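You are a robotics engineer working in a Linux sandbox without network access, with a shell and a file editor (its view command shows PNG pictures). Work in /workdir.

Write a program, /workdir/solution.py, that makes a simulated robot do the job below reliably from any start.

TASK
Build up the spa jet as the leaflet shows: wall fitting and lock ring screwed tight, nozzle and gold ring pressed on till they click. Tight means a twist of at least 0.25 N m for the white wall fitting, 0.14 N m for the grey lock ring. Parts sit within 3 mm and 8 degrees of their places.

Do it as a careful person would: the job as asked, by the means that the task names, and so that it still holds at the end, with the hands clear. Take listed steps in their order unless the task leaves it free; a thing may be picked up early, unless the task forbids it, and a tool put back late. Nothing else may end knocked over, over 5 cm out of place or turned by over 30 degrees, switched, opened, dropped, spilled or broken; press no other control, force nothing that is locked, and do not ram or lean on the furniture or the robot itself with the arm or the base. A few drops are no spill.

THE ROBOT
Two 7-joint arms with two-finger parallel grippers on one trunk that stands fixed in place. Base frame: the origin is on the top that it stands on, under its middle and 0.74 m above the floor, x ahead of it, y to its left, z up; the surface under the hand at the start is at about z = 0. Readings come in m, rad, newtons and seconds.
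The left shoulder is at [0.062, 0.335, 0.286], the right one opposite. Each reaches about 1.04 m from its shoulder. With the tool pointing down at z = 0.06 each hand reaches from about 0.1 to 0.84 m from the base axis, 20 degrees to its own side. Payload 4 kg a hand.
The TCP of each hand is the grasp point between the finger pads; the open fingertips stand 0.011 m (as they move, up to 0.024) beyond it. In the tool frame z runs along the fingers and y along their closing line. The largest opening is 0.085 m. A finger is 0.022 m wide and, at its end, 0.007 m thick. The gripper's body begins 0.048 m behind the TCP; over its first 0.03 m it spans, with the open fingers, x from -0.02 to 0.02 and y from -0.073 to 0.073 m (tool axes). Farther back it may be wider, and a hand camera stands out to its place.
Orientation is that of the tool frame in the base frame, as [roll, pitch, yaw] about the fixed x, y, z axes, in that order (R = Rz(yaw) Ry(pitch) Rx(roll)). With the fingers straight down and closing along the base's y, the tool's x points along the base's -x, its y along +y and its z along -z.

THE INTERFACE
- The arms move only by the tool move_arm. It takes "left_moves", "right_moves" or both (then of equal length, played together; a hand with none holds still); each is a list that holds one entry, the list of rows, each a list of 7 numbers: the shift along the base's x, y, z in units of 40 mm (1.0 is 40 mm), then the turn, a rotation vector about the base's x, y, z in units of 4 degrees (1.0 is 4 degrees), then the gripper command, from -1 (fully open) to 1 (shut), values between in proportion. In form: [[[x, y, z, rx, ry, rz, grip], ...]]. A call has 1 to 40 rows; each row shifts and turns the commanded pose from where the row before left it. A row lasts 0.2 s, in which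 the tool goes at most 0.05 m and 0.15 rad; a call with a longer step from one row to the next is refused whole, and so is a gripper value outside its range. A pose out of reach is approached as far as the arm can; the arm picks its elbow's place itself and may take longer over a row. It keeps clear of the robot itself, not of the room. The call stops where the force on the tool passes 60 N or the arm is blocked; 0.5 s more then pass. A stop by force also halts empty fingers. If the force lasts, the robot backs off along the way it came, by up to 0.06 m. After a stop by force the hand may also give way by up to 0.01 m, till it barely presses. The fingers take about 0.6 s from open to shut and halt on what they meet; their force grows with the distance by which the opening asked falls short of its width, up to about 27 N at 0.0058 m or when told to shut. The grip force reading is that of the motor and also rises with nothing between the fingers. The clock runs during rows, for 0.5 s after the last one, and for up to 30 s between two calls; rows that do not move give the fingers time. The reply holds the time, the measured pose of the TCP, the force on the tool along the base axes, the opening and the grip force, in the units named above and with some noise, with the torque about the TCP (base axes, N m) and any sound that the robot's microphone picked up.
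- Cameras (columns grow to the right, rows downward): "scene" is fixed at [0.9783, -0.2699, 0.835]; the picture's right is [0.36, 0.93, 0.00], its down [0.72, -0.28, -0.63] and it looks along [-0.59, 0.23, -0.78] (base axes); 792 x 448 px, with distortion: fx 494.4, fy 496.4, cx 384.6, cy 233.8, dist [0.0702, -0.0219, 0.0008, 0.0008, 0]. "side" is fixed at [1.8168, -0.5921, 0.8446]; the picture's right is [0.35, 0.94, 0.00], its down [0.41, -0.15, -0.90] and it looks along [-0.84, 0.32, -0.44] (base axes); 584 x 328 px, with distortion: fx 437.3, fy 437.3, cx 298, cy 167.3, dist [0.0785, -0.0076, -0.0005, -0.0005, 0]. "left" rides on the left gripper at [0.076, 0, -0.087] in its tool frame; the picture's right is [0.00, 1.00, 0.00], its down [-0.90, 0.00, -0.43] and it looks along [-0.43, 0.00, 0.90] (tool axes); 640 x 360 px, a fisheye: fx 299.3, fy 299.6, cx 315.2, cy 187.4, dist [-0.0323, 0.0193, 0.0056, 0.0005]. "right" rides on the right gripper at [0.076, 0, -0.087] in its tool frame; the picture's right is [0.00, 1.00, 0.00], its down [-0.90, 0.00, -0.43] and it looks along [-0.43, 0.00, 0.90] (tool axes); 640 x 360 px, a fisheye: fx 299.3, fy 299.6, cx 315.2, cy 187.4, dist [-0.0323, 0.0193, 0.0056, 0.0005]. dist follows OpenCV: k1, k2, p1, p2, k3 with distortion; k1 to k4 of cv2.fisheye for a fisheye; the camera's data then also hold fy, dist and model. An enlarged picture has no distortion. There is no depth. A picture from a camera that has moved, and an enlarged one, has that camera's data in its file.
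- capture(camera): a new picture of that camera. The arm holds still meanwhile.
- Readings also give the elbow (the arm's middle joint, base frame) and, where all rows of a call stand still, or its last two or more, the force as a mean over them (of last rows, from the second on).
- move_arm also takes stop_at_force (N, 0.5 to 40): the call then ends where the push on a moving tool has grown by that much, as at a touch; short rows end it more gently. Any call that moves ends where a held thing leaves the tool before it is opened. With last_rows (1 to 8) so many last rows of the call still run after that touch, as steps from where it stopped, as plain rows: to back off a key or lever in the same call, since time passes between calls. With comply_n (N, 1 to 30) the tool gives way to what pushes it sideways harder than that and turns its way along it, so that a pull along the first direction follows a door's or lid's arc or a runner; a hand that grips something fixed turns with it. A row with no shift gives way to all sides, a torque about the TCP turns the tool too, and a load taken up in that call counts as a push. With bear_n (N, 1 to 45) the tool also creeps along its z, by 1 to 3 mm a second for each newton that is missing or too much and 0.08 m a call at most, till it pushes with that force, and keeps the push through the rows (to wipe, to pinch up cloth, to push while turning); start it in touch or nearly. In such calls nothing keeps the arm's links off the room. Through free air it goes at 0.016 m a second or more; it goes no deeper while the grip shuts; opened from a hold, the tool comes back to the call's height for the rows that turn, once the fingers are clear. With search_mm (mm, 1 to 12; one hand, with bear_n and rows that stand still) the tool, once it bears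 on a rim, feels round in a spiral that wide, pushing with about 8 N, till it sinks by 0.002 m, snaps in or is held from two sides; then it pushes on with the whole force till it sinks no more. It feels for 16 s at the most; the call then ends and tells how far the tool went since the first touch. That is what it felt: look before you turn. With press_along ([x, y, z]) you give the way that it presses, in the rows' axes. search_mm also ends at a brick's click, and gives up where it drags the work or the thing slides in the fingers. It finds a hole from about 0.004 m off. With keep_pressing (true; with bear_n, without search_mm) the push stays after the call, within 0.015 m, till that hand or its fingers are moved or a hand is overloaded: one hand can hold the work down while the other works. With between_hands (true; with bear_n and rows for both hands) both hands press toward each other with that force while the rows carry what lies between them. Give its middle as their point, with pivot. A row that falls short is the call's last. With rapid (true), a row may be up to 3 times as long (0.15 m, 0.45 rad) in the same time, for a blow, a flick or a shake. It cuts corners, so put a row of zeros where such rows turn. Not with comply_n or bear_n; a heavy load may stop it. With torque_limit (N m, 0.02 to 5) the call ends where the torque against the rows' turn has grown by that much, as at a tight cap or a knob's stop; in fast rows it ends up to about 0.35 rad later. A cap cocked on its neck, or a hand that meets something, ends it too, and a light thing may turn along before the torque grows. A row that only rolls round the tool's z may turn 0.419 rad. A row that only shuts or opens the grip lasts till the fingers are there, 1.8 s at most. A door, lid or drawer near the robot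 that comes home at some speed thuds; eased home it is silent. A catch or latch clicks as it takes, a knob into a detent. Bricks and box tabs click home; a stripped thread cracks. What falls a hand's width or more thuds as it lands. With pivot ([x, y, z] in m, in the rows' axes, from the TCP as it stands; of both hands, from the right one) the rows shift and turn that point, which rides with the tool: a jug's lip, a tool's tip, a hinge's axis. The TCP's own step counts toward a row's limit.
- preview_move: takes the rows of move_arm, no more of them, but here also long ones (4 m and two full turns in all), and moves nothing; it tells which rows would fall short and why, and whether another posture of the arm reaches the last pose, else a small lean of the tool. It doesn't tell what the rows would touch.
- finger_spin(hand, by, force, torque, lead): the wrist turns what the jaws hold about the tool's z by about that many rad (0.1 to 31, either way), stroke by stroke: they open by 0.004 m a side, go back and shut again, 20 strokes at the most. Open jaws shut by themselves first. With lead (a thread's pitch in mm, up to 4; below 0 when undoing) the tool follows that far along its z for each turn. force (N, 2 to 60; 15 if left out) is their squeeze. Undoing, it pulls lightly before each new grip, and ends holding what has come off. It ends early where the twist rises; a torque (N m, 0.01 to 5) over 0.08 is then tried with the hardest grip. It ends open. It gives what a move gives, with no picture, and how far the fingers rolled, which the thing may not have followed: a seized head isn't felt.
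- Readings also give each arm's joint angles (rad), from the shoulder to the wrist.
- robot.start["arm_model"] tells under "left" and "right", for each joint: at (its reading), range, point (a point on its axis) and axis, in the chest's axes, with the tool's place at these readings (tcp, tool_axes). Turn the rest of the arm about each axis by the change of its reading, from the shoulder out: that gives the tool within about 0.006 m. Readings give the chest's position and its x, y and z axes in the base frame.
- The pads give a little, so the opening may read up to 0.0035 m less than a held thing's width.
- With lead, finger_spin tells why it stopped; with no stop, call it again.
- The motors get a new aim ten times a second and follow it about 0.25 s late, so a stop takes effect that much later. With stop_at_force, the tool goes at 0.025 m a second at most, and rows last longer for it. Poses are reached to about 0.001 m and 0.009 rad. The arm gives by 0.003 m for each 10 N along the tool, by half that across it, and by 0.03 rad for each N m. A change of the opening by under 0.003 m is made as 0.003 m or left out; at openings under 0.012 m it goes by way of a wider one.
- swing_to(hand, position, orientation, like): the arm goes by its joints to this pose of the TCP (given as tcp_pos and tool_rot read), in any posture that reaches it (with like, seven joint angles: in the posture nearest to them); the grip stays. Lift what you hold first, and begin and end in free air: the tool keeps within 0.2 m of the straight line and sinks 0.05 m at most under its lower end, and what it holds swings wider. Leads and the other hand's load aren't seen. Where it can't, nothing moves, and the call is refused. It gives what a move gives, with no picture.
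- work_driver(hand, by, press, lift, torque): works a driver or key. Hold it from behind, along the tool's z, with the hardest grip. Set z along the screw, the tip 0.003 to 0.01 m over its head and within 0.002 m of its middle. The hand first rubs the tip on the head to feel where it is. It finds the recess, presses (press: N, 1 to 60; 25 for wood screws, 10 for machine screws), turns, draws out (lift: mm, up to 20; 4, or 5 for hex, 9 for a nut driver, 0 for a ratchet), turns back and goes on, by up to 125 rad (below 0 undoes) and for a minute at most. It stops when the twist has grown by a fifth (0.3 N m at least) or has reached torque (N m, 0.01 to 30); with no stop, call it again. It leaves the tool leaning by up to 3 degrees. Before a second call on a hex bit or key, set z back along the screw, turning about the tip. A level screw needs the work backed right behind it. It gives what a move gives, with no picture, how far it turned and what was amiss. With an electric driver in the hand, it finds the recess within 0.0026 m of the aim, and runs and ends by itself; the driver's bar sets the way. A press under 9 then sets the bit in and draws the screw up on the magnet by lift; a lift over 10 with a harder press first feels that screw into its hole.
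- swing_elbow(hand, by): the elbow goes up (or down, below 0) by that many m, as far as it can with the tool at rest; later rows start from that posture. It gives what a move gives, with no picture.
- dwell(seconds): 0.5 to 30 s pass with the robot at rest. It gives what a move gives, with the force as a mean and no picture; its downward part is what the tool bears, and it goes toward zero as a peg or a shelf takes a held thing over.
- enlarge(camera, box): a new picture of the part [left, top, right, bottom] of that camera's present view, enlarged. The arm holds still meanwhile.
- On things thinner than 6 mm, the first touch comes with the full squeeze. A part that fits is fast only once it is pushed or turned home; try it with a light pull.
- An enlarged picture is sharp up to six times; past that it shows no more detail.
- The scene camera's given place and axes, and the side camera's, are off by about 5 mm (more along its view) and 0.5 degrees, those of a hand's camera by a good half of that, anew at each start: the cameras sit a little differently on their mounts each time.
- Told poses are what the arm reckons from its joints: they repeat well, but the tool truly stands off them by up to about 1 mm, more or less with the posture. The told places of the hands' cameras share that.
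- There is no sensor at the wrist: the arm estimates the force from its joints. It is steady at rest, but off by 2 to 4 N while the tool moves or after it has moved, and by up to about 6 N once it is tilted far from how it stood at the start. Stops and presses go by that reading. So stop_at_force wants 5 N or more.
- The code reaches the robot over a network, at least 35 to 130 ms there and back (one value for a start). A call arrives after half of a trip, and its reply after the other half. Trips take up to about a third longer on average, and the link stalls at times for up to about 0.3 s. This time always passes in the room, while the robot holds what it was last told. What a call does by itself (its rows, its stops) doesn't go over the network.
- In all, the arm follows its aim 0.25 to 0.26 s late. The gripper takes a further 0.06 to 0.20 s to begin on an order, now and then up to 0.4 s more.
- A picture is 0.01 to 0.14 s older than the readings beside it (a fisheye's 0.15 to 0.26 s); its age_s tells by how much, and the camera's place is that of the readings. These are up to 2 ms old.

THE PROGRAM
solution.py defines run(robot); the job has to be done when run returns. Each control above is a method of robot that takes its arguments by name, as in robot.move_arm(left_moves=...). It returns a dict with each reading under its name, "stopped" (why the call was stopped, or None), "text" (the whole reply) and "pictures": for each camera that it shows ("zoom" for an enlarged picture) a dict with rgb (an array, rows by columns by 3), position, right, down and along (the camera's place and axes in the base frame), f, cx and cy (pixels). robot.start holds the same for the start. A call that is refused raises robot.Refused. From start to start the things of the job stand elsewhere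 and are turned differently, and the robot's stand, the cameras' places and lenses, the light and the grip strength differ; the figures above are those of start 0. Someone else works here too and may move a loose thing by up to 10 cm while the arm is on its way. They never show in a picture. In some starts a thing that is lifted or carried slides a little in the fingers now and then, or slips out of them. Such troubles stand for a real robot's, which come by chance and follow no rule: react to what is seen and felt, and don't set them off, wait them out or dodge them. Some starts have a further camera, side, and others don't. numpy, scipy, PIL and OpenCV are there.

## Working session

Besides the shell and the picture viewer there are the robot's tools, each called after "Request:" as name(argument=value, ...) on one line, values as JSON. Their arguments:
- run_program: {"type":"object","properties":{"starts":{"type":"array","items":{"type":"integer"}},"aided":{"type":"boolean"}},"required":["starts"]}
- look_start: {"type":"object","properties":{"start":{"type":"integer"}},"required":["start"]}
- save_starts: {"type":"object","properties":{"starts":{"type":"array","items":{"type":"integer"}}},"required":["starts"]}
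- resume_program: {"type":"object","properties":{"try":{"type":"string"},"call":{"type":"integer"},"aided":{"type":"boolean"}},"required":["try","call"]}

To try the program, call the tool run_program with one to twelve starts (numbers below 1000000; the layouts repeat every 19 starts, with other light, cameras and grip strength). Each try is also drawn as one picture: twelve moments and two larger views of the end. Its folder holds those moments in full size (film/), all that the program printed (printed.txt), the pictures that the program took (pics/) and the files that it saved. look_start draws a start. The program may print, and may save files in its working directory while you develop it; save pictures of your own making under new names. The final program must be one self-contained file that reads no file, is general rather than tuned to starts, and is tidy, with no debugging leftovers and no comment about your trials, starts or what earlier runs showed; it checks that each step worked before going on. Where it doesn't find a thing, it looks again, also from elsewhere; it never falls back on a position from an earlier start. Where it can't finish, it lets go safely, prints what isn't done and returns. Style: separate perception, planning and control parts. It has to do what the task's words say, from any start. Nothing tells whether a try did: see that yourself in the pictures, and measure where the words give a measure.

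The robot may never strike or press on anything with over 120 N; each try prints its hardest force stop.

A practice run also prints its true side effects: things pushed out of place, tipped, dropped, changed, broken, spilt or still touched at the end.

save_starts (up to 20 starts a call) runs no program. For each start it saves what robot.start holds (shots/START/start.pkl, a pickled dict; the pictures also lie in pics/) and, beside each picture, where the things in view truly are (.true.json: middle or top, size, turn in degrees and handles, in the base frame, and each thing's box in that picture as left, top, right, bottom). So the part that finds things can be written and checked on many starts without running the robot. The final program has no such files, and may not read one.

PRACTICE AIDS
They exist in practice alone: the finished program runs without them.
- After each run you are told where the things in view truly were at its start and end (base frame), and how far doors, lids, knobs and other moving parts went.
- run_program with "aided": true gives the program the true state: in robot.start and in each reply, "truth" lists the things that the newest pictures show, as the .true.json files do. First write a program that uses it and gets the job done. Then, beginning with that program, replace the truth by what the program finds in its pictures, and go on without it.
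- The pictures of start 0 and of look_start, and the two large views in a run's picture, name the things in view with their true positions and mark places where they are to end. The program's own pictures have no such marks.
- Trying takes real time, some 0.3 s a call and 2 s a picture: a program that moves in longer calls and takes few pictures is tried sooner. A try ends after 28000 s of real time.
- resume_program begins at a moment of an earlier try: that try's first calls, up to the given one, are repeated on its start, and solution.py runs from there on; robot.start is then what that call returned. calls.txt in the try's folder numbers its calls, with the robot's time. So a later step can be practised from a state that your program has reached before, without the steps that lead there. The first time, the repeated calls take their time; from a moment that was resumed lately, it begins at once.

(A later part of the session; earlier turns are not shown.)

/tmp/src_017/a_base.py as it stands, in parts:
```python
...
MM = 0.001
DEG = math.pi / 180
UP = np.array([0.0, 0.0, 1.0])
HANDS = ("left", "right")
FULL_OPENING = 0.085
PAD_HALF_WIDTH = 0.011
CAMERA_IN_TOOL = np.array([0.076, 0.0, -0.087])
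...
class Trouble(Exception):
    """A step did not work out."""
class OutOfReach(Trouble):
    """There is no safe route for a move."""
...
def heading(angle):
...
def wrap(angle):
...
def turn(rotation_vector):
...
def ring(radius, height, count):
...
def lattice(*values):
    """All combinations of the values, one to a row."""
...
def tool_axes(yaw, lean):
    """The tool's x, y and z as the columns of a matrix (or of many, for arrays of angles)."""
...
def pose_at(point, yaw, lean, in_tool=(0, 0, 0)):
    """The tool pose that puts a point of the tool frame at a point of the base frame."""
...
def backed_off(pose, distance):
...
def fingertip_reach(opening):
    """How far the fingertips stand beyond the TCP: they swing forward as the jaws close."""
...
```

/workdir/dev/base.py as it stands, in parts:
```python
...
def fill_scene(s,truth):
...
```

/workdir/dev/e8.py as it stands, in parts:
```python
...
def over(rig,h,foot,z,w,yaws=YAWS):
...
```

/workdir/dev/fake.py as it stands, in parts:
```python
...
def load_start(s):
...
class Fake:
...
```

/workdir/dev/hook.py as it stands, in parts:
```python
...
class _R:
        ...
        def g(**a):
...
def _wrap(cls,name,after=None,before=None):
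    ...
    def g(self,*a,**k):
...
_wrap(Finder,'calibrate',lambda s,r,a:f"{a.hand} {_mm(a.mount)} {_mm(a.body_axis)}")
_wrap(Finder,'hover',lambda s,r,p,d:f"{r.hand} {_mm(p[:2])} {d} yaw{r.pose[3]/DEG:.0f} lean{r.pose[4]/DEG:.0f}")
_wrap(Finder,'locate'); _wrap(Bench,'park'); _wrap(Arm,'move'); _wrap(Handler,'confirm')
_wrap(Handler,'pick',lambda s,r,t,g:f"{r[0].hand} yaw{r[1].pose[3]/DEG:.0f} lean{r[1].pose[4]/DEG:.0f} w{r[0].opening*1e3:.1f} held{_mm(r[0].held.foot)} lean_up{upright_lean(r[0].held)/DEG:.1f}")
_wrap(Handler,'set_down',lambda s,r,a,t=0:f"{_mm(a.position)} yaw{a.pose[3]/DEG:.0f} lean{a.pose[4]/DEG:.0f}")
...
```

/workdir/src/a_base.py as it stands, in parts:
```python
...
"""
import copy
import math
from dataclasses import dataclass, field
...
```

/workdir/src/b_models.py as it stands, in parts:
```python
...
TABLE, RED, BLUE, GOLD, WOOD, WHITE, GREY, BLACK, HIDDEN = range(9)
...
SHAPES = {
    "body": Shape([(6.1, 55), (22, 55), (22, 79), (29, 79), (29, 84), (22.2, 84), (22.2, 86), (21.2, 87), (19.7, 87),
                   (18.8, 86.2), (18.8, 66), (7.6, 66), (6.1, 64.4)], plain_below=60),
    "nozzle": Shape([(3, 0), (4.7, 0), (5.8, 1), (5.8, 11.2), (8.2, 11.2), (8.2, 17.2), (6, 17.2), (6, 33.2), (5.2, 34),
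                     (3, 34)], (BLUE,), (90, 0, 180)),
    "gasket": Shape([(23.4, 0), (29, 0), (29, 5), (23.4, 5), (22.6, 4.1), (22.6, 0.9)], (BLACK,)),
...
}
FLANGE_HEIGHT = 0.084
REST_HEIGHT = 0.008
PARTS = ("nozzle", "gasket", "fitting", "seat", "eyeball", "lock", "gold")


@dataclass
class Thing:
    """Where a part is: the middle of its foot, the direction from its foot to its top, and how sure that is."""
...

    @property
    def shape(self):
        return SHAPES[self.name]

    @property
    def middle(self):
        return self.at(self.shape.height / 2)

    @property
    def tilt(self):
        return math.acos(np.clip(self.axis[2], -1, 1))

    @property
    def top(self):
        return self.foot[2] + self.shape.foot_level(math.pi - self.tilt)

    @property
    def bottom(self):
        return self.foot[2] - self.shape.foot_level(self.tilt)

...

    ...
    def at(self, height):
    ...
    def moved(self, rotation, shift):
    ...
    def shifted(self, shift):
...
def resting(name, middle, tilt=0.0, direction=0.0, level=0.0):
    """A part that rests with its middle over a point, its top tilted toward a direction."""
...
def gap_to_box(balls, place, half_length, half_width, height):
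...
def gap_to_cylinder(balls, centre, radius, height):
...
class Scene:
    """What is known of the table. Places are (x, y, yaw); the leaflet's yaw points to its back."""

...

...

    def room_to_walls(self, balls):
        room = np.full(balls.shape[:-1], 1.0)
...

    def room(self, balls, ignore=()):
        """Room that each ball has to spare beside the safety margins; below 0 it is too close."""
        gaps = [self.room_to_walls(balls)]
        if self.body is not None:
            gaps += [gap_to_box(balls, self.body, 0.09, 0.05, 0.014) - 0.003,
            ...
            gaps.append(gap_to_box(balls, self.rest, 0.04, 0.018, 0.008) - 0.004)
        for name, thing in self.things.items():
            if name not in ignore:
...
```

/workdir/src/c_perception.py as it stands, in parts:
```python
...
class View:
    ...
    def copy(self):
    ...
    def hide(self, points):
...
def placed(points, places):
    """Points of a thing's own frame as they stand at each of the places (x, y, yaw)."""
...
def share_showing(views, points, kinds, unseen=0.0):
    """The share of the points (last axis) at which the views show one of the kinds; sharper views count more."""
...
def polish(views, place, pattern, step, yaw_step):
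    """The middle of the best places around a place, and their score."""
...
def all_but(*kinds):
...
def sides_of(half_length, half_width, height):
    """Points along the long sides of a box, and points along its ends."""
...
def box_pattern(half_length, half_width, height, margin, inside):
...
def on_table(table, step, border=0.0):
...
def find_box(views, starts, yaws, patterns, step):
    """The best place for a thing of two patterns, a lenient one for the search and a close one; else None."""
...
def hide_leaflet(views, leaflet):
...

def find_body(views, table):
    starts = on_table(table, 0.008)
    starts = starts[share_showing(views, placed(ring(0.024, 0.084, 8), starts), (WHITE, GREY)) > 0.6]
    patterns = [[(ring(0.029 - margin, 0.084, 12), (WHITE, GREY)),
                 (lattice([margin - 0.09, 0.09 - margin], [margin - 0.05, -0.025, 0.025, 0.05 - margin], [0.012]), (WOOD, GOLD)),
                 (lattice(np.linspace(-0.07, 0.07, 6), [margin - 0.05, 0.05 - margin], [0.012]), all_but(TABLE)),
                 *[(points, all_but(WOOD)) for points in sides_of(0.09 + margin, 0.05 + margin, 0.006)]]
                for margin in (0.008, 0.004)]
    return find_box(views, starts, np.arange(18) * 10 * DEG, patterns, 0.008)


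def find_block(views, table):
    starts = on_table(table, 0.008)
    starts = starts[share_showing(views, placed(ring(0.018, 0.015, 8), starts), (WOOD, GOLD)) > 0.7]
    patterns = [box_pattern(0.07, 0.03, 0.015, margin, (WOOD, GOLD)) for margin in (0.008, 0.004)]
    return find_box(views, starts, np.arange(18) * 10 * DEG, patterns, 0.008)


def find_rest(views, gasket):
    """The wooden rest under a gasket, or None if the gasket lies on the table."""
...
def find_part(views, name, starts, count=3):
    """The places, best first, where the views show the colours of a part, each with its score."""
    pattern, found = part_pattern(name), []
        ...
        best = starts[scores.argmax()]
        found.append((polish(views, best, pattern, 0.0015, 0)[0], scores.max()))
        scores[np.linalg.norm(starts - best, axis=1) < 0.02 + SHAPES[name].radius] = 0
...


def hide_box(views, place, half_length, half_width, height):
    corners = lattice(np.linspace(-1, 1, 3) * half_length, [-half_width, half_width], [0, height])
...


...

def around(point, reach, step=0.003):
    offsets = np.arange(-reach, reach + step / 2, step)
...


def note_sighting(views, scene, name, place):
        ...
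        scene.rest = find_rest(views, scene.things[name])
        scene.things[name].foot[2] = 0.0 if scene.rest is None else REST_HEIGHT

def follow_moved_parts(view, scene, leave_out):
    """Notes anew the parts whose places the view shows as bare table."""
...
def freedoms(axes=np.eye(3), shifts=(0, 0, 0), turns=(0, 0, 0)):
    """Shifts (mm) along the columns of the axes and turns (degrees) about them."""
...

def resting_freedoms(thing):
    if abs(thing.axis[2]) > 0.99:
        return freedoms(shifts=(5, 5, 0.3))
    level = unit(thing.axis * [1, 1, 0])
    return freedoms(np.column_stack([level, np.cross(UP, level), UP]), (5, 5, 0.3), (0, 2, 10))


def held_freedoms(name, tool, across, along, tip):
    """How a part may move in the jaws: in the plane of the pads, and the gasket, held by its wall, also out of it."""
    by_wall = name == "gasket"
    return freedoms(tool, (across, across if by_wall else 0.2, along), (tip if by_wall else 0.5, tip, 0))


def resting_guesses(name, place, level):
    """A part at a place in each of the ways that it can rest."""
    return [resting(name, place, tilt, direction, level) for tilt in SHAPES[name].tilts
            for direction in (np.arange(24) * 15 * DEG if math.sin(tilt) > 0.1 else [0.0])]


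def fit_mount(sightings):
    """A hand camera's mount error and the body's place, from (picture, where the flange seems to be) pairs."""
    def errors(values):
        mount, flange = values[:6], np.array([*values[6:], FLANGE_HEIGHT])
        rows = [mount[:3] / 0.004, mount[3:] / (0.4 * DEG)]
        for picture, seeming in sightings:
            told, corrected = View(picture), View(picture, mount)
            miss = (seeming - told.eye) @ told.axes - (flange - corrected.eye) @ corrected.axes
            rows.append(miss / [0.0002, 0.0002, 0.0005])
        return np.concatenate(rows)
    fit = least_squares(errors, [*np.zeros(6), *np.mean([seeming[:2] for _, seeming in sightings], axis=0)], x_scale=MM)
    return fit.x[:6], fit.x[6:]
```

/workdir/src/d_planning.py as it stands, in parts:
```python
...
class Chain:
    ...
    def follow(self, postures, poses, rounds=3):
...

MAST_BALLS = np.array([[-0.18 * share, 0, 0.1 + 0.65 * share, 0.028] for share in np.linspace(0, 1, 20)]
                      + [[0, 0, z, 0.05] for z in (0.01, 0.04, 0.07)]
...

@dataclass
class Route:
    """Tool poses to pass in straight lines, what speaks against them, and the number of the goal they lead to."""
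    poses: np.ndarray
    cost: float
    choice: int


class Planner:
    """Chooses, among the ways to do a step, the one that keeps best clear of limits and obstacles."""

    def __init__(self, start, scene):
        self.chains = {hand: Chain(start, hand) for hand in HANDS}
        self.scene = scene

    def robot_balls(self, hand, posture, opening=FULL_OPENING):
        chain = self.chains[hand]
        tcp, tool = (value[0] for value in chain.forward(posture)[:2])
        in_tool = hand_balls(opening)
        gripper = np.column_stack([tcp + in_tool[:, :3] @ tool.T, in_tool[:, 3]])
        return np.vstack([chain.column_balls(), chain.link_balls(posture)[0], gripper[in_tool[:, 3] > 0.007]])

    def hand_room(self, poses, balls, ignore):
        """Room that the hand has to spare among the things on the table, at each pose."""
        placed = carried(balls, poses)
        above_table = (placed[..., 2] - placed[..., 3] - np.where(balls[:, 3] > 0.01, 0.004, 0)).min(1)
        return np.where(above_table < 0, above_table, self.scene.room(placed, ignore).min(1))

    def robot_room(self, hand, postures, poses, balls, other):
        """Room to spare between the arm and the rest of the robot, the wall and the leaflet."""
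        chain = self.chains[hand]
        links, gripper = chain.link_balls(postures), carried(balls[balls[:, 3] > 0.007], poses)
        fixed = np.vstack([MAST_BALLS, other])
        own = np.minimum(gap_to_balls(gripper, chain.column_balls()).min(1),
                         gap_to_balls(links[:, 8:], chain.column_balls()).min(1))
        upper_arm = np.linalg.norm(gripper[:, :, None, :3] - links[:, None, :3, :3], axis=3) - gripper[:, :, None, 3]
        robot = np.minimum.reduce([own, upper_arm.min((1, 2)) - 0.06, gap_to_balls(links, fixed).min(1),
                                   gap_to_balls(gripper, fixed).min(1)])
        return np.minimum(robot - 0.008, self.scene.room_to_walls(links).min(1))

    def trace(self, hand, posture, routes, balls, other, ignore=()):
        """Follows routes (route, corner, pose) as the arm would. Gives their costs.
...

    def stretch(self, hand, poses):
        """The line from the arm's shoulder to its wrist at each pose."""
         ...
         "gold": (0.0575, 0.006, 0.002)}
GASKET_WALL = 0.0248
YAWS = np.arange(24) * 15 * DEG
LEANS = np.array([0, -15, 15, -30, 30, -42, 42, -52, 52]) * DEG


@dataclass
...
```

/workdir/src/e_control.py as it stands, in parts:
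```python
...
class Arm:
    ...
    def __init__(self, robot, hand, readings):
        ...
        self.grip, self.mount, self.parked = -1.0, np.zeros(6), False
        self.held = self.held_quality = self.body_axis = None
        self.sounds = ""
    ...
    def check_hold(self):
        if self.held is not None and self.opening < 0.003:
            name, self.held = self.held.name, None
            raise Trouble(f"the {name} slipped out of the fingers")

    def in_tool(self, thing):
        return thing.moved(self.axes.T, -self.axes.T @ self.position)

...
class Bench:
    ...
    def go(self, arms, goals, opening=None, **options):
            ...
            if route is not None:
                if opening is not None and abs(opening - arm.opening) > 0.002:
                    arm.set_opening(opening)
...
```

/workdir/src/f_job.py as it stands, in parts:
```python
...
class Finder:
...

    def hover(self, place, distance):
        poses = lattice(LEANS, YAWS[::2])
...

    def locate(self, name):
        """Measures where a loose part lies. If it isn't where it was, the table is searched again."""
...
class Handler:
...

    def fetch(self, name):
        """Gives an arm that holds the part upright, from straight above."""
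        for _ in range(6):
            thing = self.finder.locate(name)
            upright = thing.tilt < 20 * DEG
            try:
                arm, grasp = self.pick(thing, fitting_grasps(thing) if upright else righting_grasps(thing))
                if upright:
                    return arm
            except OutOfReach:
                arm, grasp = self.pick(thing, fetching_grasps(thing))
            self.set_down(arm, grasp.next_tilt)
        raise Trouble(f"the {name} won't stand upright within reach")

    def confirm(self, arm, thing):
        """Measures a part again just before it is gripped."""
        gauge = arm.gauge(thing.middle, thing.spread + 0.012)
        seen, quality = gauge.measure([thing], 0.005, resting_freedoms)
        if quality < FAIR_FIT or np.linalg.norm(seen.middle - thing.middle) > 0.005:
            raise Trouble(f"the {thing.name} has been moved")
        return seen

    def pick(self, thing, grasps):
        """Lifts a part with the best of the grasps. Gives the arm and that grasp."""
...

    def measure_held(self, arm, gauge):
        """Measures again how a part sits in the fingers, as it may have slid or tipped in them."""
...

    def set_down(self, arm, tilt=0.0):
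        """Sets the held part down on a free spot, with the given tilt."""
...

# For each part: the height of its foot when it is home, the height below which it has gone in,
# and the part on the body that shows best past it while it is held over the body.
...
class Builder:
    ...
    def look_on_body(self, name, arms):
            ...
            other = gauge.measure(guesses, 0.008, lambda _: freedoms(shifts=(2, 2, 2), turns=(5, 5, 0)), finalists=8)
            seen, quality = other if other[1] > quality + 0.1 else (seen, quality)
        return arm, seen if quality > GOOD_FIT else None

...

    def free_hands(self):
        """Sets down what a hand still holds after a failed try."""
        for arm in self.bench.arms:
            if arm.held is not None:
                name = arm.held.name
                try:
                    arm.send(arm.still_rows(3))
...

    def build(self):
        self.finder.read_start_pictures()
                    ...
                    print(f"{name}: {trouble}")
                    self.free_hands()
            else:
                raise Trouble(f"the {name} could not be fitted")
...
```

```bash
cd /workdir && python3 - <<'EOF'
def edit(p,*pairs):
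    s=open(p).read()
    for a,b in pairs:
        assert s.count(a)==1,(p,s.count(a),a)
        s=s.replace(a,b)
    open(p,'w').write(s)
def between(p,a,b,new):
    s=open(p).read(); i=s.index(a); j=s.index(b,i) if b else len(s); open(p,'w').write(s[:i]+new+s[j:])
open('/workdir/dev/ed.py','w').write('''def edit(p,*pairs):
    s=open(p).read()
    for a,b in pairs:
        assert s.count(a)==1,(p,s.count(a),a)
        s=s.replace(a,b)
    open(p,'w').write(s)
def between(p,a,b,new):
    s=open(p).read(); i=s.index(a); j=s.index(b,i) if b else len(s); open(p,'w').write(s[:i]+new+s[j:])
A,B,C,D,E,F=['/workdir/src/'+n for n in ('a_base.py','b_models.py','c_perception.py','d_planning.py','e_control.py','f_job.py')]
''')
A,B,C,D,E,F=['src/'+n for n in ('a_base.py','b_models.py','c_perception.py','d_planning.py','e_control.py','f_job.py')]

# ---------------- models
edit(B,('''FLANGE_HEIGHT = 0.084
REST_HEIGHT = 0.008
''','''FLANGE_HEIGHT = 0.084
# Boxes as half length, half width and height. The air pipe runs beside the water pipe, on the body's left.
BOARD, BLOCK, REST = (0.085, 0.05, 0.012), (0.07, 0.03, 0.015), (0.04, 0.018, 0.008)
WATER_PIPE, AIR_PIPE = (0.071, 0.018, 0.05), (0.051, 0.011, 0.06)
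AIR_PIPE_OFFSET = 0.027
'''),
('''    """What is known of the table. Places are (x, y, yaw); the leaflet's yaw points to its back."""''',
 '''    """What is known of the table. Places are (x, y, yaw); the yaws of leaflet and wall point to their backs."""'''),
('''    def room_to_walls(self''','''    @property
    def supports(self):
        """The flat things that a part may lie on, by name, each as its place and its box."""
        flats = {"board": (self.body, BOARD), "block": (self.block, BLOCK), "rest": (self.rest, REST)}
        return {name: flat for name, flat in flats.items() if flat[0] is not None}

    @property
    def pipes(self):
        if self.body is None:
            return []
        return [(self.body, WATER_PIPE), (self.body + AIR_PIPE_OFFSET * heading(self.body[2] + math.pi / 2), AIR_PIPE)]

    def levels_near(self, point, reach):
        """The heights of the supports within reach of a point, and the table's."""
        ball = np.array([*point[:2], 0, reach])
        return [box[2] for place, box in self.supports.values() if gap_to_box(ball, place, *box) < 0] + [0.0]

    def room_to_walls(self'''))
between(B,"        gaps = [self.room_to_walls(balls)]","        for name, thing in self.things.items():",'''        gaps = [self.room_to_walls(balls)] + [gap_to_box(balls, place, *box) - 0.003 for place, box in self.pipes]
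        gaps += [gap_to_box(balls, place, *box) - 0.003 for name, (place, box) in self.supports.items() if name not in ignore]
        if self.body is not None:
            gaps.append(gap_to_cylinder(balls, self.body, 0.029, self.stack_top) - 0.005)
''')
edit(B,('''    @property
    def spread(self):''','''    @property
    def direction(self):
        """The heading that its top is tilted toward."""
        return math.atan2(self.axis[1], self.axis[0])

    @property
    def resting_tilt(self):
        """The nearest of the tilts that it can rest with."""
        return self.shape.tilts[np.abs(self.shape.tilts - self.tilt).argmin()]

    @property
    def spread(self):'''))

# ---------------- perception
between(C,"def find_body(","def find_block(",'''def find_body(views, table):
    starts = on_table(table, 0.008)
    starts = starts[share_showing(views, placed(ring(0.024, FLANGE_HEIGHT, 8), starts), (WHITE, GREY)) > 0.6]
    length, width, height = BOARD
    patterns = [[(ring(0.029 - margin, FLANGE_HEIGHT, 12), (WHITE, GREY)),
                 (lattice([margin - length, length - margin], [margin - width, -0.025, 0.025, width - margin], [height]),
                  (WOOD, GOLD)),
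                 (lattice(np.linspace(-0.07, 0.07, 6), [margin - width, width - margin], [height]), all_but(TABLE)),
                 *[(points, all_but(WOOD)) for points in sides_of(length + margin, width + margin, height / 2)]]
                for margin in (0.008, 0.004)]
    place = find_box(views, starts, np.arange(18) * 10 * DEG, patterns, 0.008)
    if place is None:
        return None
    places = place + np.outer([0, 1], [0, 0, math.pi])
    air_pipe = lattice([-0.045, -0.038, 0.038, 0.045], AIR_PIPE_OFFSET + np.array([0, 0.005]), [0.052])
    return places[share_showing(views, placed(air_pipe, places), (WHITE, GREY)).argmax()]


''')
edit(C,("box_pattern(0.07, 0.03, 0.015, margin, (WOOD, GOLD))","box_pattern(*BLOCK, margin, (WOOD, GOLD))"),
 ("0.0 if scene.rest is None else REST_HEIGHT","0.0 if scene.rest is None else REST[2]"))
between(C,"def hide_box(","def around(",'''def hide_box(views, place, box, margin):
    corners = lattice(np.linspace(-1, 1, 3) * (box[0] + margin), np.array([-1, 1]) * (box[1] + margin), [0, box[2]])
    for view in views:
        view.hide(placed(corners, place)[0])


def hide_cylinder(views, centre, radius, height):
    for view in views:
        view.hide([*centre[:2], 0] + np.vstack([ring(radius, level, 12) for level in (0, height)]))


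def sight(views, scene, name, starts):
    """The places where the views show a part, best first.

    What is known and might look like the part is covered; places on the wooden supports come last.
    """
    views = [view.copy() for view in views]
    if scene.leaflet is not None:
        hide_leaflet(views, scene.leaflet)
    inside = ((starts[:, :2] > scene.table[0] + 0.03) & (starts[:, :2] < scene.table[1] - 0.03)).all(1)
    if name in ("seat", "nozzle"):
        if name in [thing.name for thing in scene.stack[:-1]]:
            hide_cylinder(views, scene.body, 0.032, scene.stack_top)
        return find_part(views, name, starts[inside])
    for place, box in scene.pipes:
        hide_box(views, place, box, 0.003)
    hide_cylinder(views, scene.body, 0.032, scene.stack_top)
    for thing in scene.things.values():
        if thing.name != name:
            hide_cylinder(views, thing.middle, thing.spread + 0.004, thing.top)
    anywhere = find_part(views, name, starts[inside])
    for support in {"gasket": ("board", "block"), "fitting": ("board",), "lock": ("board",)}.get(name, scene.supports):
        if support in scene.supports:
            hide_box(views, *scene.supports[support], 0.006)
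    found = find_part(views, name, starts[inside])
    return found + [place for place in anywhere if all(np.linalg.norm(place - other) > 0.02 for other in found)]


'''.replace('''        if name in [thing.name for thing in scene.stack[:-1]]:
            hide_cylinder(views, scene.body, 0.032, scene.stack_top)
''',''))
edit(C,('''    """The places, best first, where the views show the colours of a part, each with its score."""''','''    """The places, best first, where the views show the colours of a part."""'''),
 ("found.append((polish(views, best, pattern, 0.0015, 0)[0], scores.max()))","found.append(polish(views, best, pattern, 0.0015, 0)[0])"))
between(C,"def resting_freedoms(","def held_freedoms(",'''def resting_freedoms(thing):
    if abs(thing.tilt - thing.resting_tilt) > 12 * DEG or (thing.doubt and abs(thing.axis[2]) < 0.999):
        return askew_freedoms(thing)
    if abs(thing.axis[2]) > 0.999:
        return freedoms(shifts=(5, 5, 0.3))
    level = heading(thing.direction)
    return freedoms(np.column_stack([level, np.cross(UP, level), UP]), (5, 5, 0.3), (0, 2, 10))


def askew_freedoms(thing):
    return freedoms(shifts=(5, 5, 3)) + freedoms(thing.axes, turns=(8, 8, 0))


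'''.replace(" or (thing.doubt and abs(thing.axis[2]) < 0.999)",""))
between(C,"def resting_guesses(","def fit_mount(",'''def resting_guesses(name, place, level):
    """A part at a place in each of the ways that it can rest."""
    return [resting(name, place, tilt, direction, level) for tilt in SHAPES[name].tilts
            for direction in (np.arange(24) * 15 * DEG if math.sin(tilt) > 0.1 else [0.0])]


def askew_guesses(name, point, eye):
    """A part with any tilt, at several heights along the line from a point to the eye."""
    guesses = []
    for tilt in np.arange(10, 90 if name == "gasket" else 180, 16) * DEG:
        for direction in np.linspace(0, 2 * math.pi, math.ceil(22 * math.sin(tilt)) + 2, endpoint=False):
            for level in (0.0, 0.012, 0.026, 0.042):
                thing = resting(name, point, tilt, direction, level)
                guesses.append(thing.shifted((eye - point) * [1, 1, 0] * (thing.middle[2] - point[2]) / (eye[2] - point[2])))
    return guesses


''')

# ---------------- planning
between(D,"    def hand_room(","    def robot_room(",'''    def hand_room(self, poses, balls, ignore):
        """Room that the hand has to spare among the things on the table, at each pose."""
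        above_table = room_above_table(balls, poses)
        return np.where(above_table < 0, above_table, self.scene.room(carried(balls, poses), ignore).min(1))

''')
edit(D,('''MAST_BALLS = np.array(''','''def room_above_table(balls, poses):
    return (carried(balls, poses)[..., 2] - balls[:, 3] - np.where(balls[:, 3] > 0.01, 0.004, 0)).min(1)


MAST_BALLS = np.array('''),
('''        self.scene = scene

''','''        self.first_postures = {hand: np.array(start[f"{hand}_joint angles"]) for hand in HANDS}
        self.scene = scene

'''))
between(D,"    def trace(","    def stretch(",'''    def judge(self, hand, postures, poses, balls, other, ignore):
        """For postures at poses: the room to spare, the margin to the joints' limits, and how awkward they are."""
        near_things, near_robot = self.hand_room(poses, balls, ignore), self.robot_room(hand, postures, poses, balls, other)
        margins = self.chains[hand].limit_margin(postures)
        strains = (3 * np.maximum(0, 0.35 - margins) + np.maximum(0, 0.5 - postures[:, 3])
                   + np.maximum(0, 0.35 - np.abs(postures[:, 5]))
                   + 60 * np.maximum(0, 0.015 - near_things) + 20 * np.maximum(0, 0.05 - near_robot))
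        return np.minimum(near_things, near_robot), margins, strains

    def awkwardness(self, poses, balls):
        """How awkward each pose is for the arm that it suits better; 4 if neither can take it."""
        least = np.full(len(poses), 4.0)
        for hand, other in (HANDS, HANDS[::-1]):
            fine = self.plausible(hand, poses[:, None], balls)
            if fine.any():
                postures, miss = self.chains[hand].follow(np.tile(self.first_postures[hand], (fine.sum(), 1)), poses[fine], 12)
                rooms, margins, strains = self.judge(hand, postures, poses[fine], balls, self.chains[other].column_balls(), ())
                least[fine] = np.minimum(least[fine], np.where((miss < 0.002) & (rooms > 0) & (margins > 0.1), strains, 4))
        return least

    def trace(self, hand, posture, routes, balls, other, ignore=()):
        """Follows routes (route, corner, pose) as the arm would. Gives their costs.

        A route that begins too close to something or to a joint's limit passes if it gets no closer.
        """
        count = len(routes)
        alive, postures, costs = np.arange(count), np.tile(posture, (count, 1)), np.zeros(count)
        room, margin, _ = self.judge(hand, postures[:1], routes[:1, 0], balls, other, ignore)
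        rooms, margins = np.full(count, room[0] - 0.002), np.full(count, margin[0] - 0.12)
        for corner in range(1, routes.shape[1]):
            legs = routes[:, corner] - routes[:, corner - 1]
            steps = math.ceil(np.abs(legs[alive] / [0.025, 0.025, 0.025, 0.2, 0.12]).max(initial=0.01))
            worst = np.zeros(count)
            least_room, least_margin = np.minimum(rooms - 0.001, 0), np.minimum(margins - 0.02, 0.08)
            for share in np.linspace(0, 1, steps + 1)[1:]:
                if not len(alive):
                    break
                poses = routes[alive, corner - 1] + share * legs[alive]
                reached, miss = self.chains[hand].follow(postures[alive], poses)
                rooms[alive], margins[alive], strains = self.judge(hand, reached, poses, balls, other, ignore)
                jump = np.abs(reached - postures[alive]).max(1)
                worst[alive], postures[alive] = np.maximum(worst[alive], strains), reached
                alive = alive[(miss < 0.002) & (reached[:, 3] > 0.16) & (jump < 0.7)
                              & (margins > least_margin)[alive] & (rooms > least_room)[alive]]
            costs += worst / 2 + 0.6 * np.linalg.norm(legs[:, :3], axis=1) + 0.06 * np.abs(legs[:, 3:]).sum(1)
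        costs[np.setdiff1d(np.arange(count), alive)] = np.inf
        return costs

''')
between(D,"@dataclass\nclass Grasp:",None,'''@dataclass
class Grasp:
    """A tool pose round a part, the width that it finds and the opening that it comes with.

    The next tilt is what the part is to be set down with; None if it can go onto the body as it is held.
    """
    pose: np.ndarray
    width: float
    opening: float
    next_tilt: float = None
    penalty: float = 0.0


def opening_for(name):
    return 0.02 if name == "gasket" else 2 * SHAPES[name].radius + 0.012


def in_tool_at(thing, pose):
    axes = tool_axes(*pose[3:])
    return thing.moved(axes.T, -axes.T @ pose[:3])


def pads_over(point, floor, yaw, lean, width, side=0):
    """The pose at which the pads cover a point, with their lowest corner just clear of the floor under it."""
    low_side = 0.008 * np.clip(lean / (30 * DEG), -1, 1)
    clear = floor + (0.0 if side else 0.0018) + (PAD_HALF_WIDTH - abs(low_side)) * abs(math.sin(lean))
    return pose_at([*point[:2], max(point[2] - 0.008, clear)], yaw, lean, [low_side, side * GASKET_WALL, fingertip_reach(width)])


def grasps_across(thing, yaw, lean, **more):
    """The grasp across a part's waist; for the gasket, the grasps on its wall to either side."""
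    width, waist, tip_height = HOLDS[thing.name]
    sides = (-1, 1) if thing.name == "gasket" else (0,)
    if thing.tilt < UPRIGHT and lean == 0:
        poses = [pose_at(thing.at(tip_height), yaw, 0, [0, side * GASKET_WALL, fingertip_reach(width)]) for side in sides]
    else:
        width = 2 * thing.shape.radius if thing.name == "eyeball" else width
        poses = [pads_over(thing.at(waist), thing.bottom, yaw, lean, width, side) for side in sides]
    return [Grasp(pose, width, opening_for(thing.name), **more) for pose in poses]


def level_yaws(thing):
    """The yaws at which the jaws close square to a part's axis."""
    return YAWS if math.sin(thing.tilt) < 0.14 else thing.direction + np.array([0, math.pi])


def fitting_grasps(thing):
    """Grasps from straight above on an upright part."""
    return [grasp for yaw in level_yaws(thing) for grasp in grasps_across(thing, yaw, 0)]


def righting_grasps(thing):
    """Leaning grasps that turn a lying part upright, or one that is upside down onto its side."""
    next_tilt = 0.0 if thing.tilt < 125 * DEG else HALFWAY_TILTS[thing.name]
    grasps = []
    for direction in YAWS if math.sin(thing.tilt) < 0.14 else [thing.direction]:
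        for sense, offset in lattice([1, -1], np.array([0, 7, -7, 14, -14]) * DEG):
            grasps += grasps_across(thing, direction + (sense < 0) * math.pi, sense * (offset - (thing.tilt - next_tilt) / 2),
                                    next_tilt=next_tilt, penalty=5 * abs(offset))
    ends = [set_down_pose(in_tool_at(thing, grasp.pose), np.zeros(3), 0, next_tilt) for grasp in grasps]
    rooms = room_above_table(hand_balls(grasps[0].opening), np.array(ends))
    return [grasp for grasp, room in zip(grasps, rooms) if room > 0.001]


def useful_grasps(thing):
    return fitting_grasps(thing) if thing.tilt < UPRIGHT else righting_grasps(thing)


def fetching_grasps(thing):
    """Grasps with which a part can be brought to a better place as it lies."""
    return [grasp for lean in LEANS for yaw in level_yaws(thing)
            for grasp in grasps_across(thing, yaw, lean, next_tilt=thing.resting_tilt, penalty=4 * abs(lean))]


def endwise_grasps(thing):
    """Grasps on the two ends of a lying part."""
    length = thing.shape.height * math.sin(thing.tilt) + 0.002
    return [Grasp(pads_over(thing.middle, thing.bottom, thing.direction + side, lean, length), length, length + 0.012,
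                  thing.resting_tilt, 4 * abs(lean))
            for lean in LEANS for side in (math.pi / 2, -math.pi / 2) if math.sin(thing.tilt) > 0.94]


def approach(grasp, thing):
    """The pose from which the jaws come down round a part, and the grasp's own."""
    tips = grasp.pose[2] - fingertip_reach(grasp.opening) * math.cos(grasp.pose[4])
    lift = max(thing.top - tips, 0) + 0.012 + PAD_HALF_WIDTH * abs(math.sin(grasp.pose[4]))
    return [shifted(backed_off(grasp.pose, 0.01), lift * UP), shifted(grasp.pose, 0.002 * UP)]


def upright_lean(held):
    """The lean of the tool at which a held part (given in the tool frame) stands upright."""
    return math.atan2(-held.axis[0], -held.axis[2])


def held_balls(held):
    """Points round a held part, as small balls of the tool frame."""
    outline = cv2.convexHull(np.float32(held.shape.outline))[:, 0]
    points = held.foot + np.vstack([ring(radius, height, 8) for radius, height in outline[:: len(outline) // 5 + 1]]) @ held.axes.T
    return np.column_stack([points, np.full(len(points), 0.0005)])


def free_spots(scene, shoulders, count=8):
    """Places on the table with much room round them, where a hand can work from straight above."""
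    spots = on_table(scene.table, 0.025, border=0.12)
    balls = np.column_stack([spots[:, :2], np.zeros((len(spots), 2))])
    room = np.minimum(scene.room(balls), gap_to_balls(balls, np.vstack([MAST_BALLS, [[*at[:2], 0, 0.1] for at in shoulders]])))
    distances = np.array([np.linalg.norm(spots[:, :2] - at[:2], axis=1) for at in shoulders])
    worth = np.minimum(room, 0.1) - 0.5 * np.maximum(np.abs(distances - 0.45).min(0) - 0.06, 0) \\
        - 0.05 * np.linalg.norm(spots[:, :2] - scene.body[:2], axis=1)
    chosen = []
    while len(chosen) < count and worth.max() > 0:
        chosen.append(spots[worth.argmax()])
        worth[np.linalg.norm(spots - chosen[-1], axis=1) < 0.09] = 0
    return chosen


def set_down_pose(held, spot, yaw, tilt):
    """The tool pose at which a held part rests on a spot with a tilt, or as nearly so as the table leaves room for."""
    if abs(held.axis[1]) > 0.7:
        lean = math.atan2(-held.middle[0], 0.016)
    else:
        lean = min((wrap(upright_lean(held) - sense * tilt) for sense in (1, -1)), key=abs)
    thing = held.moved(tool_axes(yaw, lean), np.zeros(3))
    return np.array([*(spot[:2] - thing.middle[:2]), -thing.bottom, yaw, lean])


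def set_down_choices(planner, held, tilt):
    """Spots and yaws for setting down a held part, with how awkward each leaves it for the next grasp."""
    spots = free_spots(planner.scene, [chain.points[1] for chain in planner.chains.values()])
    choices, penalties = [(spot, yaw) for spot in spots for yaw in YAWS], []
    model = resting(held.name, np.zeros(3), tilt, 0.0)
    grasps = useful_grasps(model)
    poses, extras = np.array([grasp.pose for grasp in grasps]), np.array([grasp.penalty for grasp in grasps])
    lying = math.sin(tilt) > 0.14
    for spot in spots:
        places = [[*spot[:2], held.moved(tool_axes(*set_down_pose(held, spot, yaw, tilt)[3:]), 0).direction]
                  for yaw in (YAWS if lying else YAWS[:1])]
        next_poses = np.concatenate([placed(poses, places), poses[:, 3:] + np.array(places)[:, None, 2:] * [1, 0]], axis=2)
        strains = planner.awkwardness(next_poses.reshape(-1, 5), hand_balls(grasps[0].opening)).reshape(len(places), -1)
        penalties += list(np.broadcast_to((strains + extras).min(1), len(YAWS)))
    return choices, np.array(penalties)
'''.replace(', or as nearly so as the table leaves room for',''))
edit(D,('''GASKET_WALL = 0.0248
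''','''GASKET_WALL = 0.0248
UPRIGHT = 20 * DEG
HALFWAY_TILTS = {name: degrees * DEG for name, degrees in
                 (("nozzle", 90), ("fitting", 100), ("seat", 90), ("eyeball", 103), ("lock", 90), ("gold", 78))}
'''))
edit(C,("from","from") ) if False else None
edit(E,('''        return thing.moved(self.axes.T, -self.axes.T @ self.position)''','''        return thing.moved(self.axes.T, -self.axes.T @ self.position)'''))

# ---------------- job
between(F,"    def hover(","    def locate(",'''    def hover(self, place, distance, earlier_yaws):
        """Takes a hand over a place. It looks from a new side, and not across the body."""
        leans, yaws = lattice(LEANS, YAWS[::2]).T
        goals = [[pose_at([*place[:2], 0.025], yaw, lean, [0, 0, distance])] for lean, yaw in zip(leans, yaws)]
        cameras = np.array([goal[0][:3] + tool_axes(*goal[0][3:]) @ CAMERA_IN_TOOL for goal in goals])
        sight_lines = np.linspace([[*place[:2], 0.015]] * len(goals), cameras, 12)
        blocked = self.scene.room_to_body(np.insert(sight_lines, 3, 0.015, axis=2)).min(0)
        penalties = 4 * np.abs(leans) + 100 * np.maximum(-blocked, 0) + sum(np.cos(yaws - yaw) for yaw in earlier_yaws)
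        return self.bench.go(self.bench.arms, goals, FULL_OPENING, penalties=penalties)[0]

    def measure(self, arm, name, place):
        """Measures a part at a place that the hand is over. Gives the part or None."""
        point, radius = np.array([*place[:2], 0.015]), SHAPES[name].radius
        gauge = arm.gauge(point, radius + 0.03)
        levels = self.scene.levels_near(place, radius + 0.02)
        fits = [gauge.measure(resting_guesses(name, place, level), 0.014, resting_freedoms) for level in levels]
        thing, quality = max(fits, key=lambda fit: fit[1])
        if quality < 0.8:
            other = gauge.measure(askew_guesses(name, point, gauge.view.eye), 0.018, askew_freedoms, finalists=10)
            if other[1] > quality + 0.12 and other[0].bottom > -0.003:
                thing, quality = other
        return thing if quality > GOOD_FIT else None

    def inspect(self, name, place):
        """Looks closely at a place, and follows the part if it shows nearby. Gives the part or None."""
        distance, yaws = 0.075, []
        for _ in range(5):
            arm = self.hover(place, distance, yaws)
            view = self.bench.capture(arm)
            follow_moved_parts(view, self.scene, name)
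            seen = sight([view], self.scene, name, around(place, 0.13))
            seen = [spot for spot in seen if np.linalg.norm(spot[:2] - place[:2]) < 0.02] + seen
            shift = np.linalg.norm(seen[0][:2] - place[:2]) if seen else 0.0
            if seen:
                place = seen[0]
                note_sighting([view], self.scene, name, place)
            if distance > 0.1 and not seen:
                break
            if distance > 0.1 or shift > 0.025:
                distance = 0.075
                continue
            thing = self.measure(arm, name, place)
            if thing is not None or len(yaws) == 2:
                return thing
            distance, yaws = 0.075 if seen else 0.18, yaws + [arm.pose[3]]
        return None

''')
between(F,"    def fetch(","    def confirm(",'''    def fetch(self, name):
        """Gives an arm that holds the part upright, from straight above."""
        for _ in range(5):
            arm, grasp = self.pick(self.finder.locate(name))
            if grasp.next_tilt is None:
                return arm
            self.set_down(arm, grasp.next_tilt)
        raise Trouble(f"the {name} won't stand upright within reach")

    def reach_for(self, thing):
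        """Takes a hand over a part, for the most useful grasp in reach. Gives the arm, its pose and the grasp."""
        ignore = [thing.name] + [name for name, (_, box) in self.scene.supports.items() if thing.bottom > box[2] - 0.003]
        for grasps in useful_grasps(thing), fetching_grasps(thing), endwise_grasps(thing):
            if grasps:
                with contextlib.suppress(OutOfReach):
                    arm, poses, choice = self.bench.go(
                        self.bench.arms, [approach(grasp, thing) for grasp in grasps], grasps[0].opening,
                        ignore=ignore, penalties=np.array([grasp.penalty for grasp in grasps]))
                    return arm, poses[0], grasps[choice]
        raise OutOfReach(f"the fingers can't get at the {thing.name}")

''')
between(F,"    def pick(","    def measure_held(",'''    def pick(self, thing):
        """Lifts a part. Gives the arm and the grasp."""
        arm, above, grasp = self.reach_for(thing)
        seen = self.confirm(arm, thing)
        try:
            self.grip(arm, seen, shifted(grasp.pose, (seen.middle - thing.middle) * [1, 1, 0]), grasp.width)
        except Trouble:
            arm.set_opening(grasp.opening)
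            arm.move(above, speed=0.06)
            raise
        del self.scene.things[thing.name]
        arm.move(shifted(arm.pose, 0.012 * UP), shifted(above, 0.004 * UP), speed=0.06)
        return arm, grasp

    def grip(self, arm, thing, pose, width):
        """Comes down round a part, closes the jaws and measures how it sits in them."""
        name = thing.name
        if arm.move(shifted(pose, 0.003 * UP), speed=0.025, settle=0, stop_at_force=8):
            raise Trouble(f"the fingers met something beside the {name}")
        if name == "gasket":
            arm.move_exactly(shifted(pose, 0.003 * UP), 0.6 * MM)
            if arm.feel_down(0.004):
                arm.move(shifted(arm.pose, 0.3 * MM * UP))
        else:
            arm.move_exactly(pose, 0.5 * MM)
        thing = self.confirm(arm, thing)
        arm.set_opening(0.0)
        arm.send(arm.still_rows(1))
        if abs(arm.opening - width) > (0.006 if name == "nozzle" else 0.004):
            raise Trouble(f"the jaws did not close on the {name} as expected")
        if name != "gasket":
            held = arm.in_tool(thing)
            between_pads = held.middle if abs(held.axis[1]) > 0.7 else held.at(HOLDS[name][1])
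            thing = thing.shifted(-between_pads[1] * arm.axes[:, 1])
        gauge = arm.gauge(thing.middle, thing.spread + 0.012)
        seen, quality = gauge.measure([thing], 0.002, lambda _: held_freedoms(name, arm.axes, 1.5, 0.3, 2))
        if quality < POOR_FIT:
            raise Trouble(f"the {name} does not sit well in the fingers")
        arm.held, arm.held_quality = arm.in_tool(seen), quality

''')
between(F,"    def set_down(","# For each part: the height of its foot",'''    def set_down(self, arm, tilt):
        """Sets the held part down on a free spot, with the given tilt."""
        choices, penalties = set_down_choices(self.bench.planner, arm.held, tilt)
        goals = [[shifted(set_down_pose(arm.held, *choice, tilt), height * UP) for height in (0.03, 0.005)] for choice in choices]
        choice = choices[self.bench.go([arm], goals, penalties=penalties)[2]]
        thing = arm.in_base(arm.held)
        if self.measure_held(arm, arm.gauge(thing.middle, thing.spread + 0.015)):
            pose = set_down_pose(arm.held, *choice, tilt)
            if room_above_table(hand_balls(arm.opening), pose[None])[0] > -0.003:
                arm.move(shifted(pose, 0.01 * UP), speed=0.06)
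        self.let_go_below(arm)

    def let_go_below(self, arm):
        """Lowers the held part till it touches, opens the jaws and draws back."""
        arm.feel_down(arm.in_base(arm.held).bottom + 0.009)
        thing = self.scene.things[arm.held.name] = arm.in_base(arm.held)
        arm.set_opening(max(opening_for(thing.name), arm.opening + 0.01))
        clear = backed_off(arm.pose, 0.012)
        arm.move(clear, shifted(clear, (thing.top - thing.bottom + 0.005) * UP), speed=0.08)

    def free_hand(self, arm):
        """Puts down what a hand still holds after a failed step, and notes where a part has slipped out."""
        if arm.held is not None:
            with contextlib.suppress(Trouble):
                arm.move(arm.pose, settle=3)
                self.set_down(arm, arm.in_base(arm.held).resting_tilt)
        if arm.held is not None:
            with contextlib.suppress(Trouble):
                self.let_go_below(arm)
        if arm.dropped is not None:
            thing, arm.dropped = arm.dropped, None
            if np.linalg.norm(thing.middle[:2] - self.scene.body[:2]) > 0.07:
                self.scene.things[thing.name] = resting(thing.name, thing.middle)


''')
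between(F,"    def free_hands(","    def build(","")
edit(F,("                    self.free_hands()\n","                    for arm in self.bench.arms:\n                        self.handler.free_hand(arm)\n"),
("""                if arm.held is not None:
                    self.handler.let_go_below(arm)
""",""),
("""            seen, quality = other if other[1] > quality + 0.1 else (seen, quality)
        return arm""","""            seen, quality = other if other[1] > max(quality + 0.1, 0.78) else (seen, quality)
        return arm"""))
edit(E,('''        if self.held is not None and self.opening < 0.003:
            name, self.held = self.held.name, None
            raise Trouble(f"the {name} slipped out of the fingers")''','''        if self.held is not None and self.opening < 0.003:
            self.dropped, self.held = self.in_base(self.held), None
            raise Trouble(f"the {self.dropped.name} slipped out of the fingers")'''),
("self.held = self.held_quality = self.body_axis = None","self.held = self.held_quality = self.dropped = self.body_axis = None"),
('''                if opening is not None and abs''','''                if arm.held is None and opening is not None and abs'''))
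edit(A,("import copy\n","import contextlib\nimport copy\n"))
edit(B,('''        gaps = [self.room_to_walls(balls)] + [gap_to_box(balls, place, *box) - 0.003 for place, box in self.pipes]
''','''        gaps = [self.room_to_walls(balls)]
'''),('''            gaps.append(gap_to_cylinder(balls, self.body, 0.029, self.stack_top) - 0.005)
''','''            gaps.append(self.room_to_body(balls))
'''),('''        if self.body is None:
            return []
''',''),('''    def room(self, balls''','''    def room_to_body(self, balls):
        return np.minimum.reduce([gap_to_box(balls, place, *box) - 0.003 for place, box in self.pipes]
                                 + [gap_to_cylinder(balls, self.body, 0.029, self.stack_top) - 0.005])

    def room(self, balls'''))
edit('dev/hook.py',("_wrap(Finder,'hover',lambda s,r,p,d:","_wrap(Finder,'hover',lambda s,r,p,d,y:"),("_wrap(Handler,'pick',lambda s,r,t,g:","_wrap(Handler,'pick',lambda s,r,t:"))
EOF
./build.sh dev/hook.py
cat > dev/sim.py <<'EOF'
"""offline planning test: python3 dev/sim.py mode first last"""
exec(open('/workdir/dev/base.py').read())
class FG:
    def measure(s,g,*a,**k): return g[0],0.95
    def choose(s,g,*a,**k): return g[0],0.95
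Arm.gauge=lambda s,*a,**k: FG()
Arm.enlarged=None
EV=[]
def _locate(s,name):
    t=s.scene.things[name]; s.hover(t.middle,0.075,[]); return t
Finder.locate=_locate
def _grip(s,arm,thing,pose,width):
    arm.move(pose); arm.set_opening(width); arm.held,arm.held_quality=arm.in_tool(thing),0.9
    EV.append(f"{arm.hand[0]}{pose[4]/DEG:.0f}{'e' if abs(arm.held.axis[1])>0.7 else ''}")
Handler.grip=_grip
_lg=Handler.let_go_below
def _let(s,arm):
    n=arm.held.name; _lg(s,arm); t=s.scene.things[n]; s.scene.things[n]=resting(n,t.middle,t.resting_tilt if not(n=='gold' and t.tilt<85*DEG) else 0,t.direction); EV.append(f"->{t.middle[0]:.2f},{t.middle[1]:.2f}")
Handler.let_go_below=_let
Arm.feel_down=lambda s,d,f=5: s.move(shifted(s.pose,-max(0,d-0.009)*UP))
def setup(n):
    st=load_start(n); B=Builder(Fake(st)); B.finder.read_start_pictures(); fill_scene(B.scene,st['truth'])
    for a in B.bench.arms: a.body_axis=np.array([*B.scene.body[:2],0])
    return B
def carry(B,name):
    arm=B.handler.fetch(name); top=B.scene.stack_top
    B.bench.go([arm],[[pose_at(arm.body_axis+(top+gap)*UP,yaw,upright_lean(arm.held),arm.held.foot) for gap in (0.018,0.011)] for yaw in YAWS])
    arm.set_opening(0.07); B.scene.stack.append(Thing(name,SEATS[name][0]*UP))
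def random_thing(B,name,rng,mode):
    t=B.scene.things.pop(name); S=B.scene
    for _ in range(1000):
        if mode=='moved': p=t.middle+0.1*math.sqrt(rng.random())*heading(rng.uniform(0,7)); tilt=t.resting_tilt
        else:
            p=t.middle+rng.uniform(0.2,1.1)*(np.array([*S.body[:2],0])-t.middle)+rng.normal(0,0.03,3)
            tilt=rng.choice(SHAPES[name].tilts) if rng.random()<0.3 else {'nozzle':98*DEG,'eyeball':103*DEG}.get(name,0)
        n=resting(name,p,tilt,rng.uniform(0,7) if mode!='moved' else t.direction)
        b=held_balls(n)
        if S.room(b).min()>(0.004 if mode=='moved' else -0.003) and gap_to_balls(b,np.vstack([MAST_BALLS]+[c.column_balls() for c in B.bench.planner.chains.values()])).min()>0.005 and S.room(np.array([*n.middle,0.]))>0: break
    S.things[name]=n
if __name__=='__main__':
  mode=sys.argv[1]; seed=int(sys.argv[4]) if len(sys.argv)>4 else 0; bad=tot=0
  for n in range(int(sys.argv[2]),int(sys.argv[3])):
    B=setup(n); rng=np.random.default_rng(n+100*seed); t0=time.time(); out=[]
    for name in PARTS:
        EV.clear(); tot+=1
        if mode!='plain': random_thing(B,name,rng,mode)
        t=B.scene.things[name]
        try: carry(B,name); out+=[f"{name}:{' '.join(EV)}"] if len(EV)>(3 if t.tilt>0.3 else 1) else []
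        except Trouble as e:
            bad+=1; rel=(t.middle-[*B.scene.body[:2],0])@turn(B.scene.body[2]*UP)
            print(f"  FAIL {n} {name} at{np.round(t.middle[:2],3)} rel{np.round(rel[:2],3)} tilt{t.tilt/DEG:.0f} dir{wrap(t.direction-B.scene.body[2])/DEG:.0f} {EV} {e}")
            for a in B.bench.arms: a.set_opening(0.07)
            B.scene.things.pop(name,None); B.scene.stack.append(Thing(name,SEATS[name][0]*UP))
    if mode=='plain': print(n,f'{time.time()-t0:.0f}s',*out,flush=True)
  print(mode,'bad',bad,'of',tot)
EOF
export OMP_NUM_THREADS=1 OPENBLAS_NUM_THREADS=1; (timeout 550 python3 dev/sim.py plain 0 10 > /tmp/o1 2>&1 &  timeout 550 python3 dev/sim.py plain 10 19 > /tmp/o2 2>&1; wait); cat /tmp/o1 /tmp/o2 | cut -c1-220
```

```text
0 8s gold:r-15 ->0.45,-0.18 r0
1 16s gasket:r-15 ->0.47,-0.30 r0 gold:l30 ->0.17,-0.17 l0
2 8s
3 8s nozzle:l0 ->0.51,0.24 l-45 ->0.52,0.24 l0
4 8s seat:r-30 ->0.52,-0.18 r0
5 10s nozzle:r15 ->0.40,0.15 r-45 ->0.55,-0.21 r0 lock:r15 ->0.53,-0.18 r0 gold:r42 ->0.53,-0.18 r0
6 13s nozzle:r0 ->0.47,-0.31 r45 ->0.47,-0.31 r0 eyeball:r30 ->0.14,-0.13 l0
7 7s
8 7s
9 13s seat:r15 ->0.40,-0.17 r0 eyeball:r0 ->0.40,-0.17 l-58 ->0.40,-0.17 r0
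plain bad 0 of 70
10 7s
11 6s
12 9s seat:r-15 ->0.50,-0.18 r0
13 8s nozzle:r0 ->0.51,-0.37 r45 ->0.52,-0.37 r0
14 9s seat:l15 ->0.45,-0.23 l0 lock:r30 ->0.53,-0.18 r0
15 7s
16 10s nozzle:r0 ->0.26,0.13 r-45 ->0.26,0.14 r0 seat:l-52 ->0.54,-0.19 l0 gold:l-42 ->0.54,-0.19 l0
17 10s lock:r-15 ->0.42,-0.16 r0
18 12s nozzle:r0 ->0.45,-0.38 l-45 ->0.17,-0.16 l0 gold:l-15 ->0.25,-0.13 l0
plain bad 0 of 63
```

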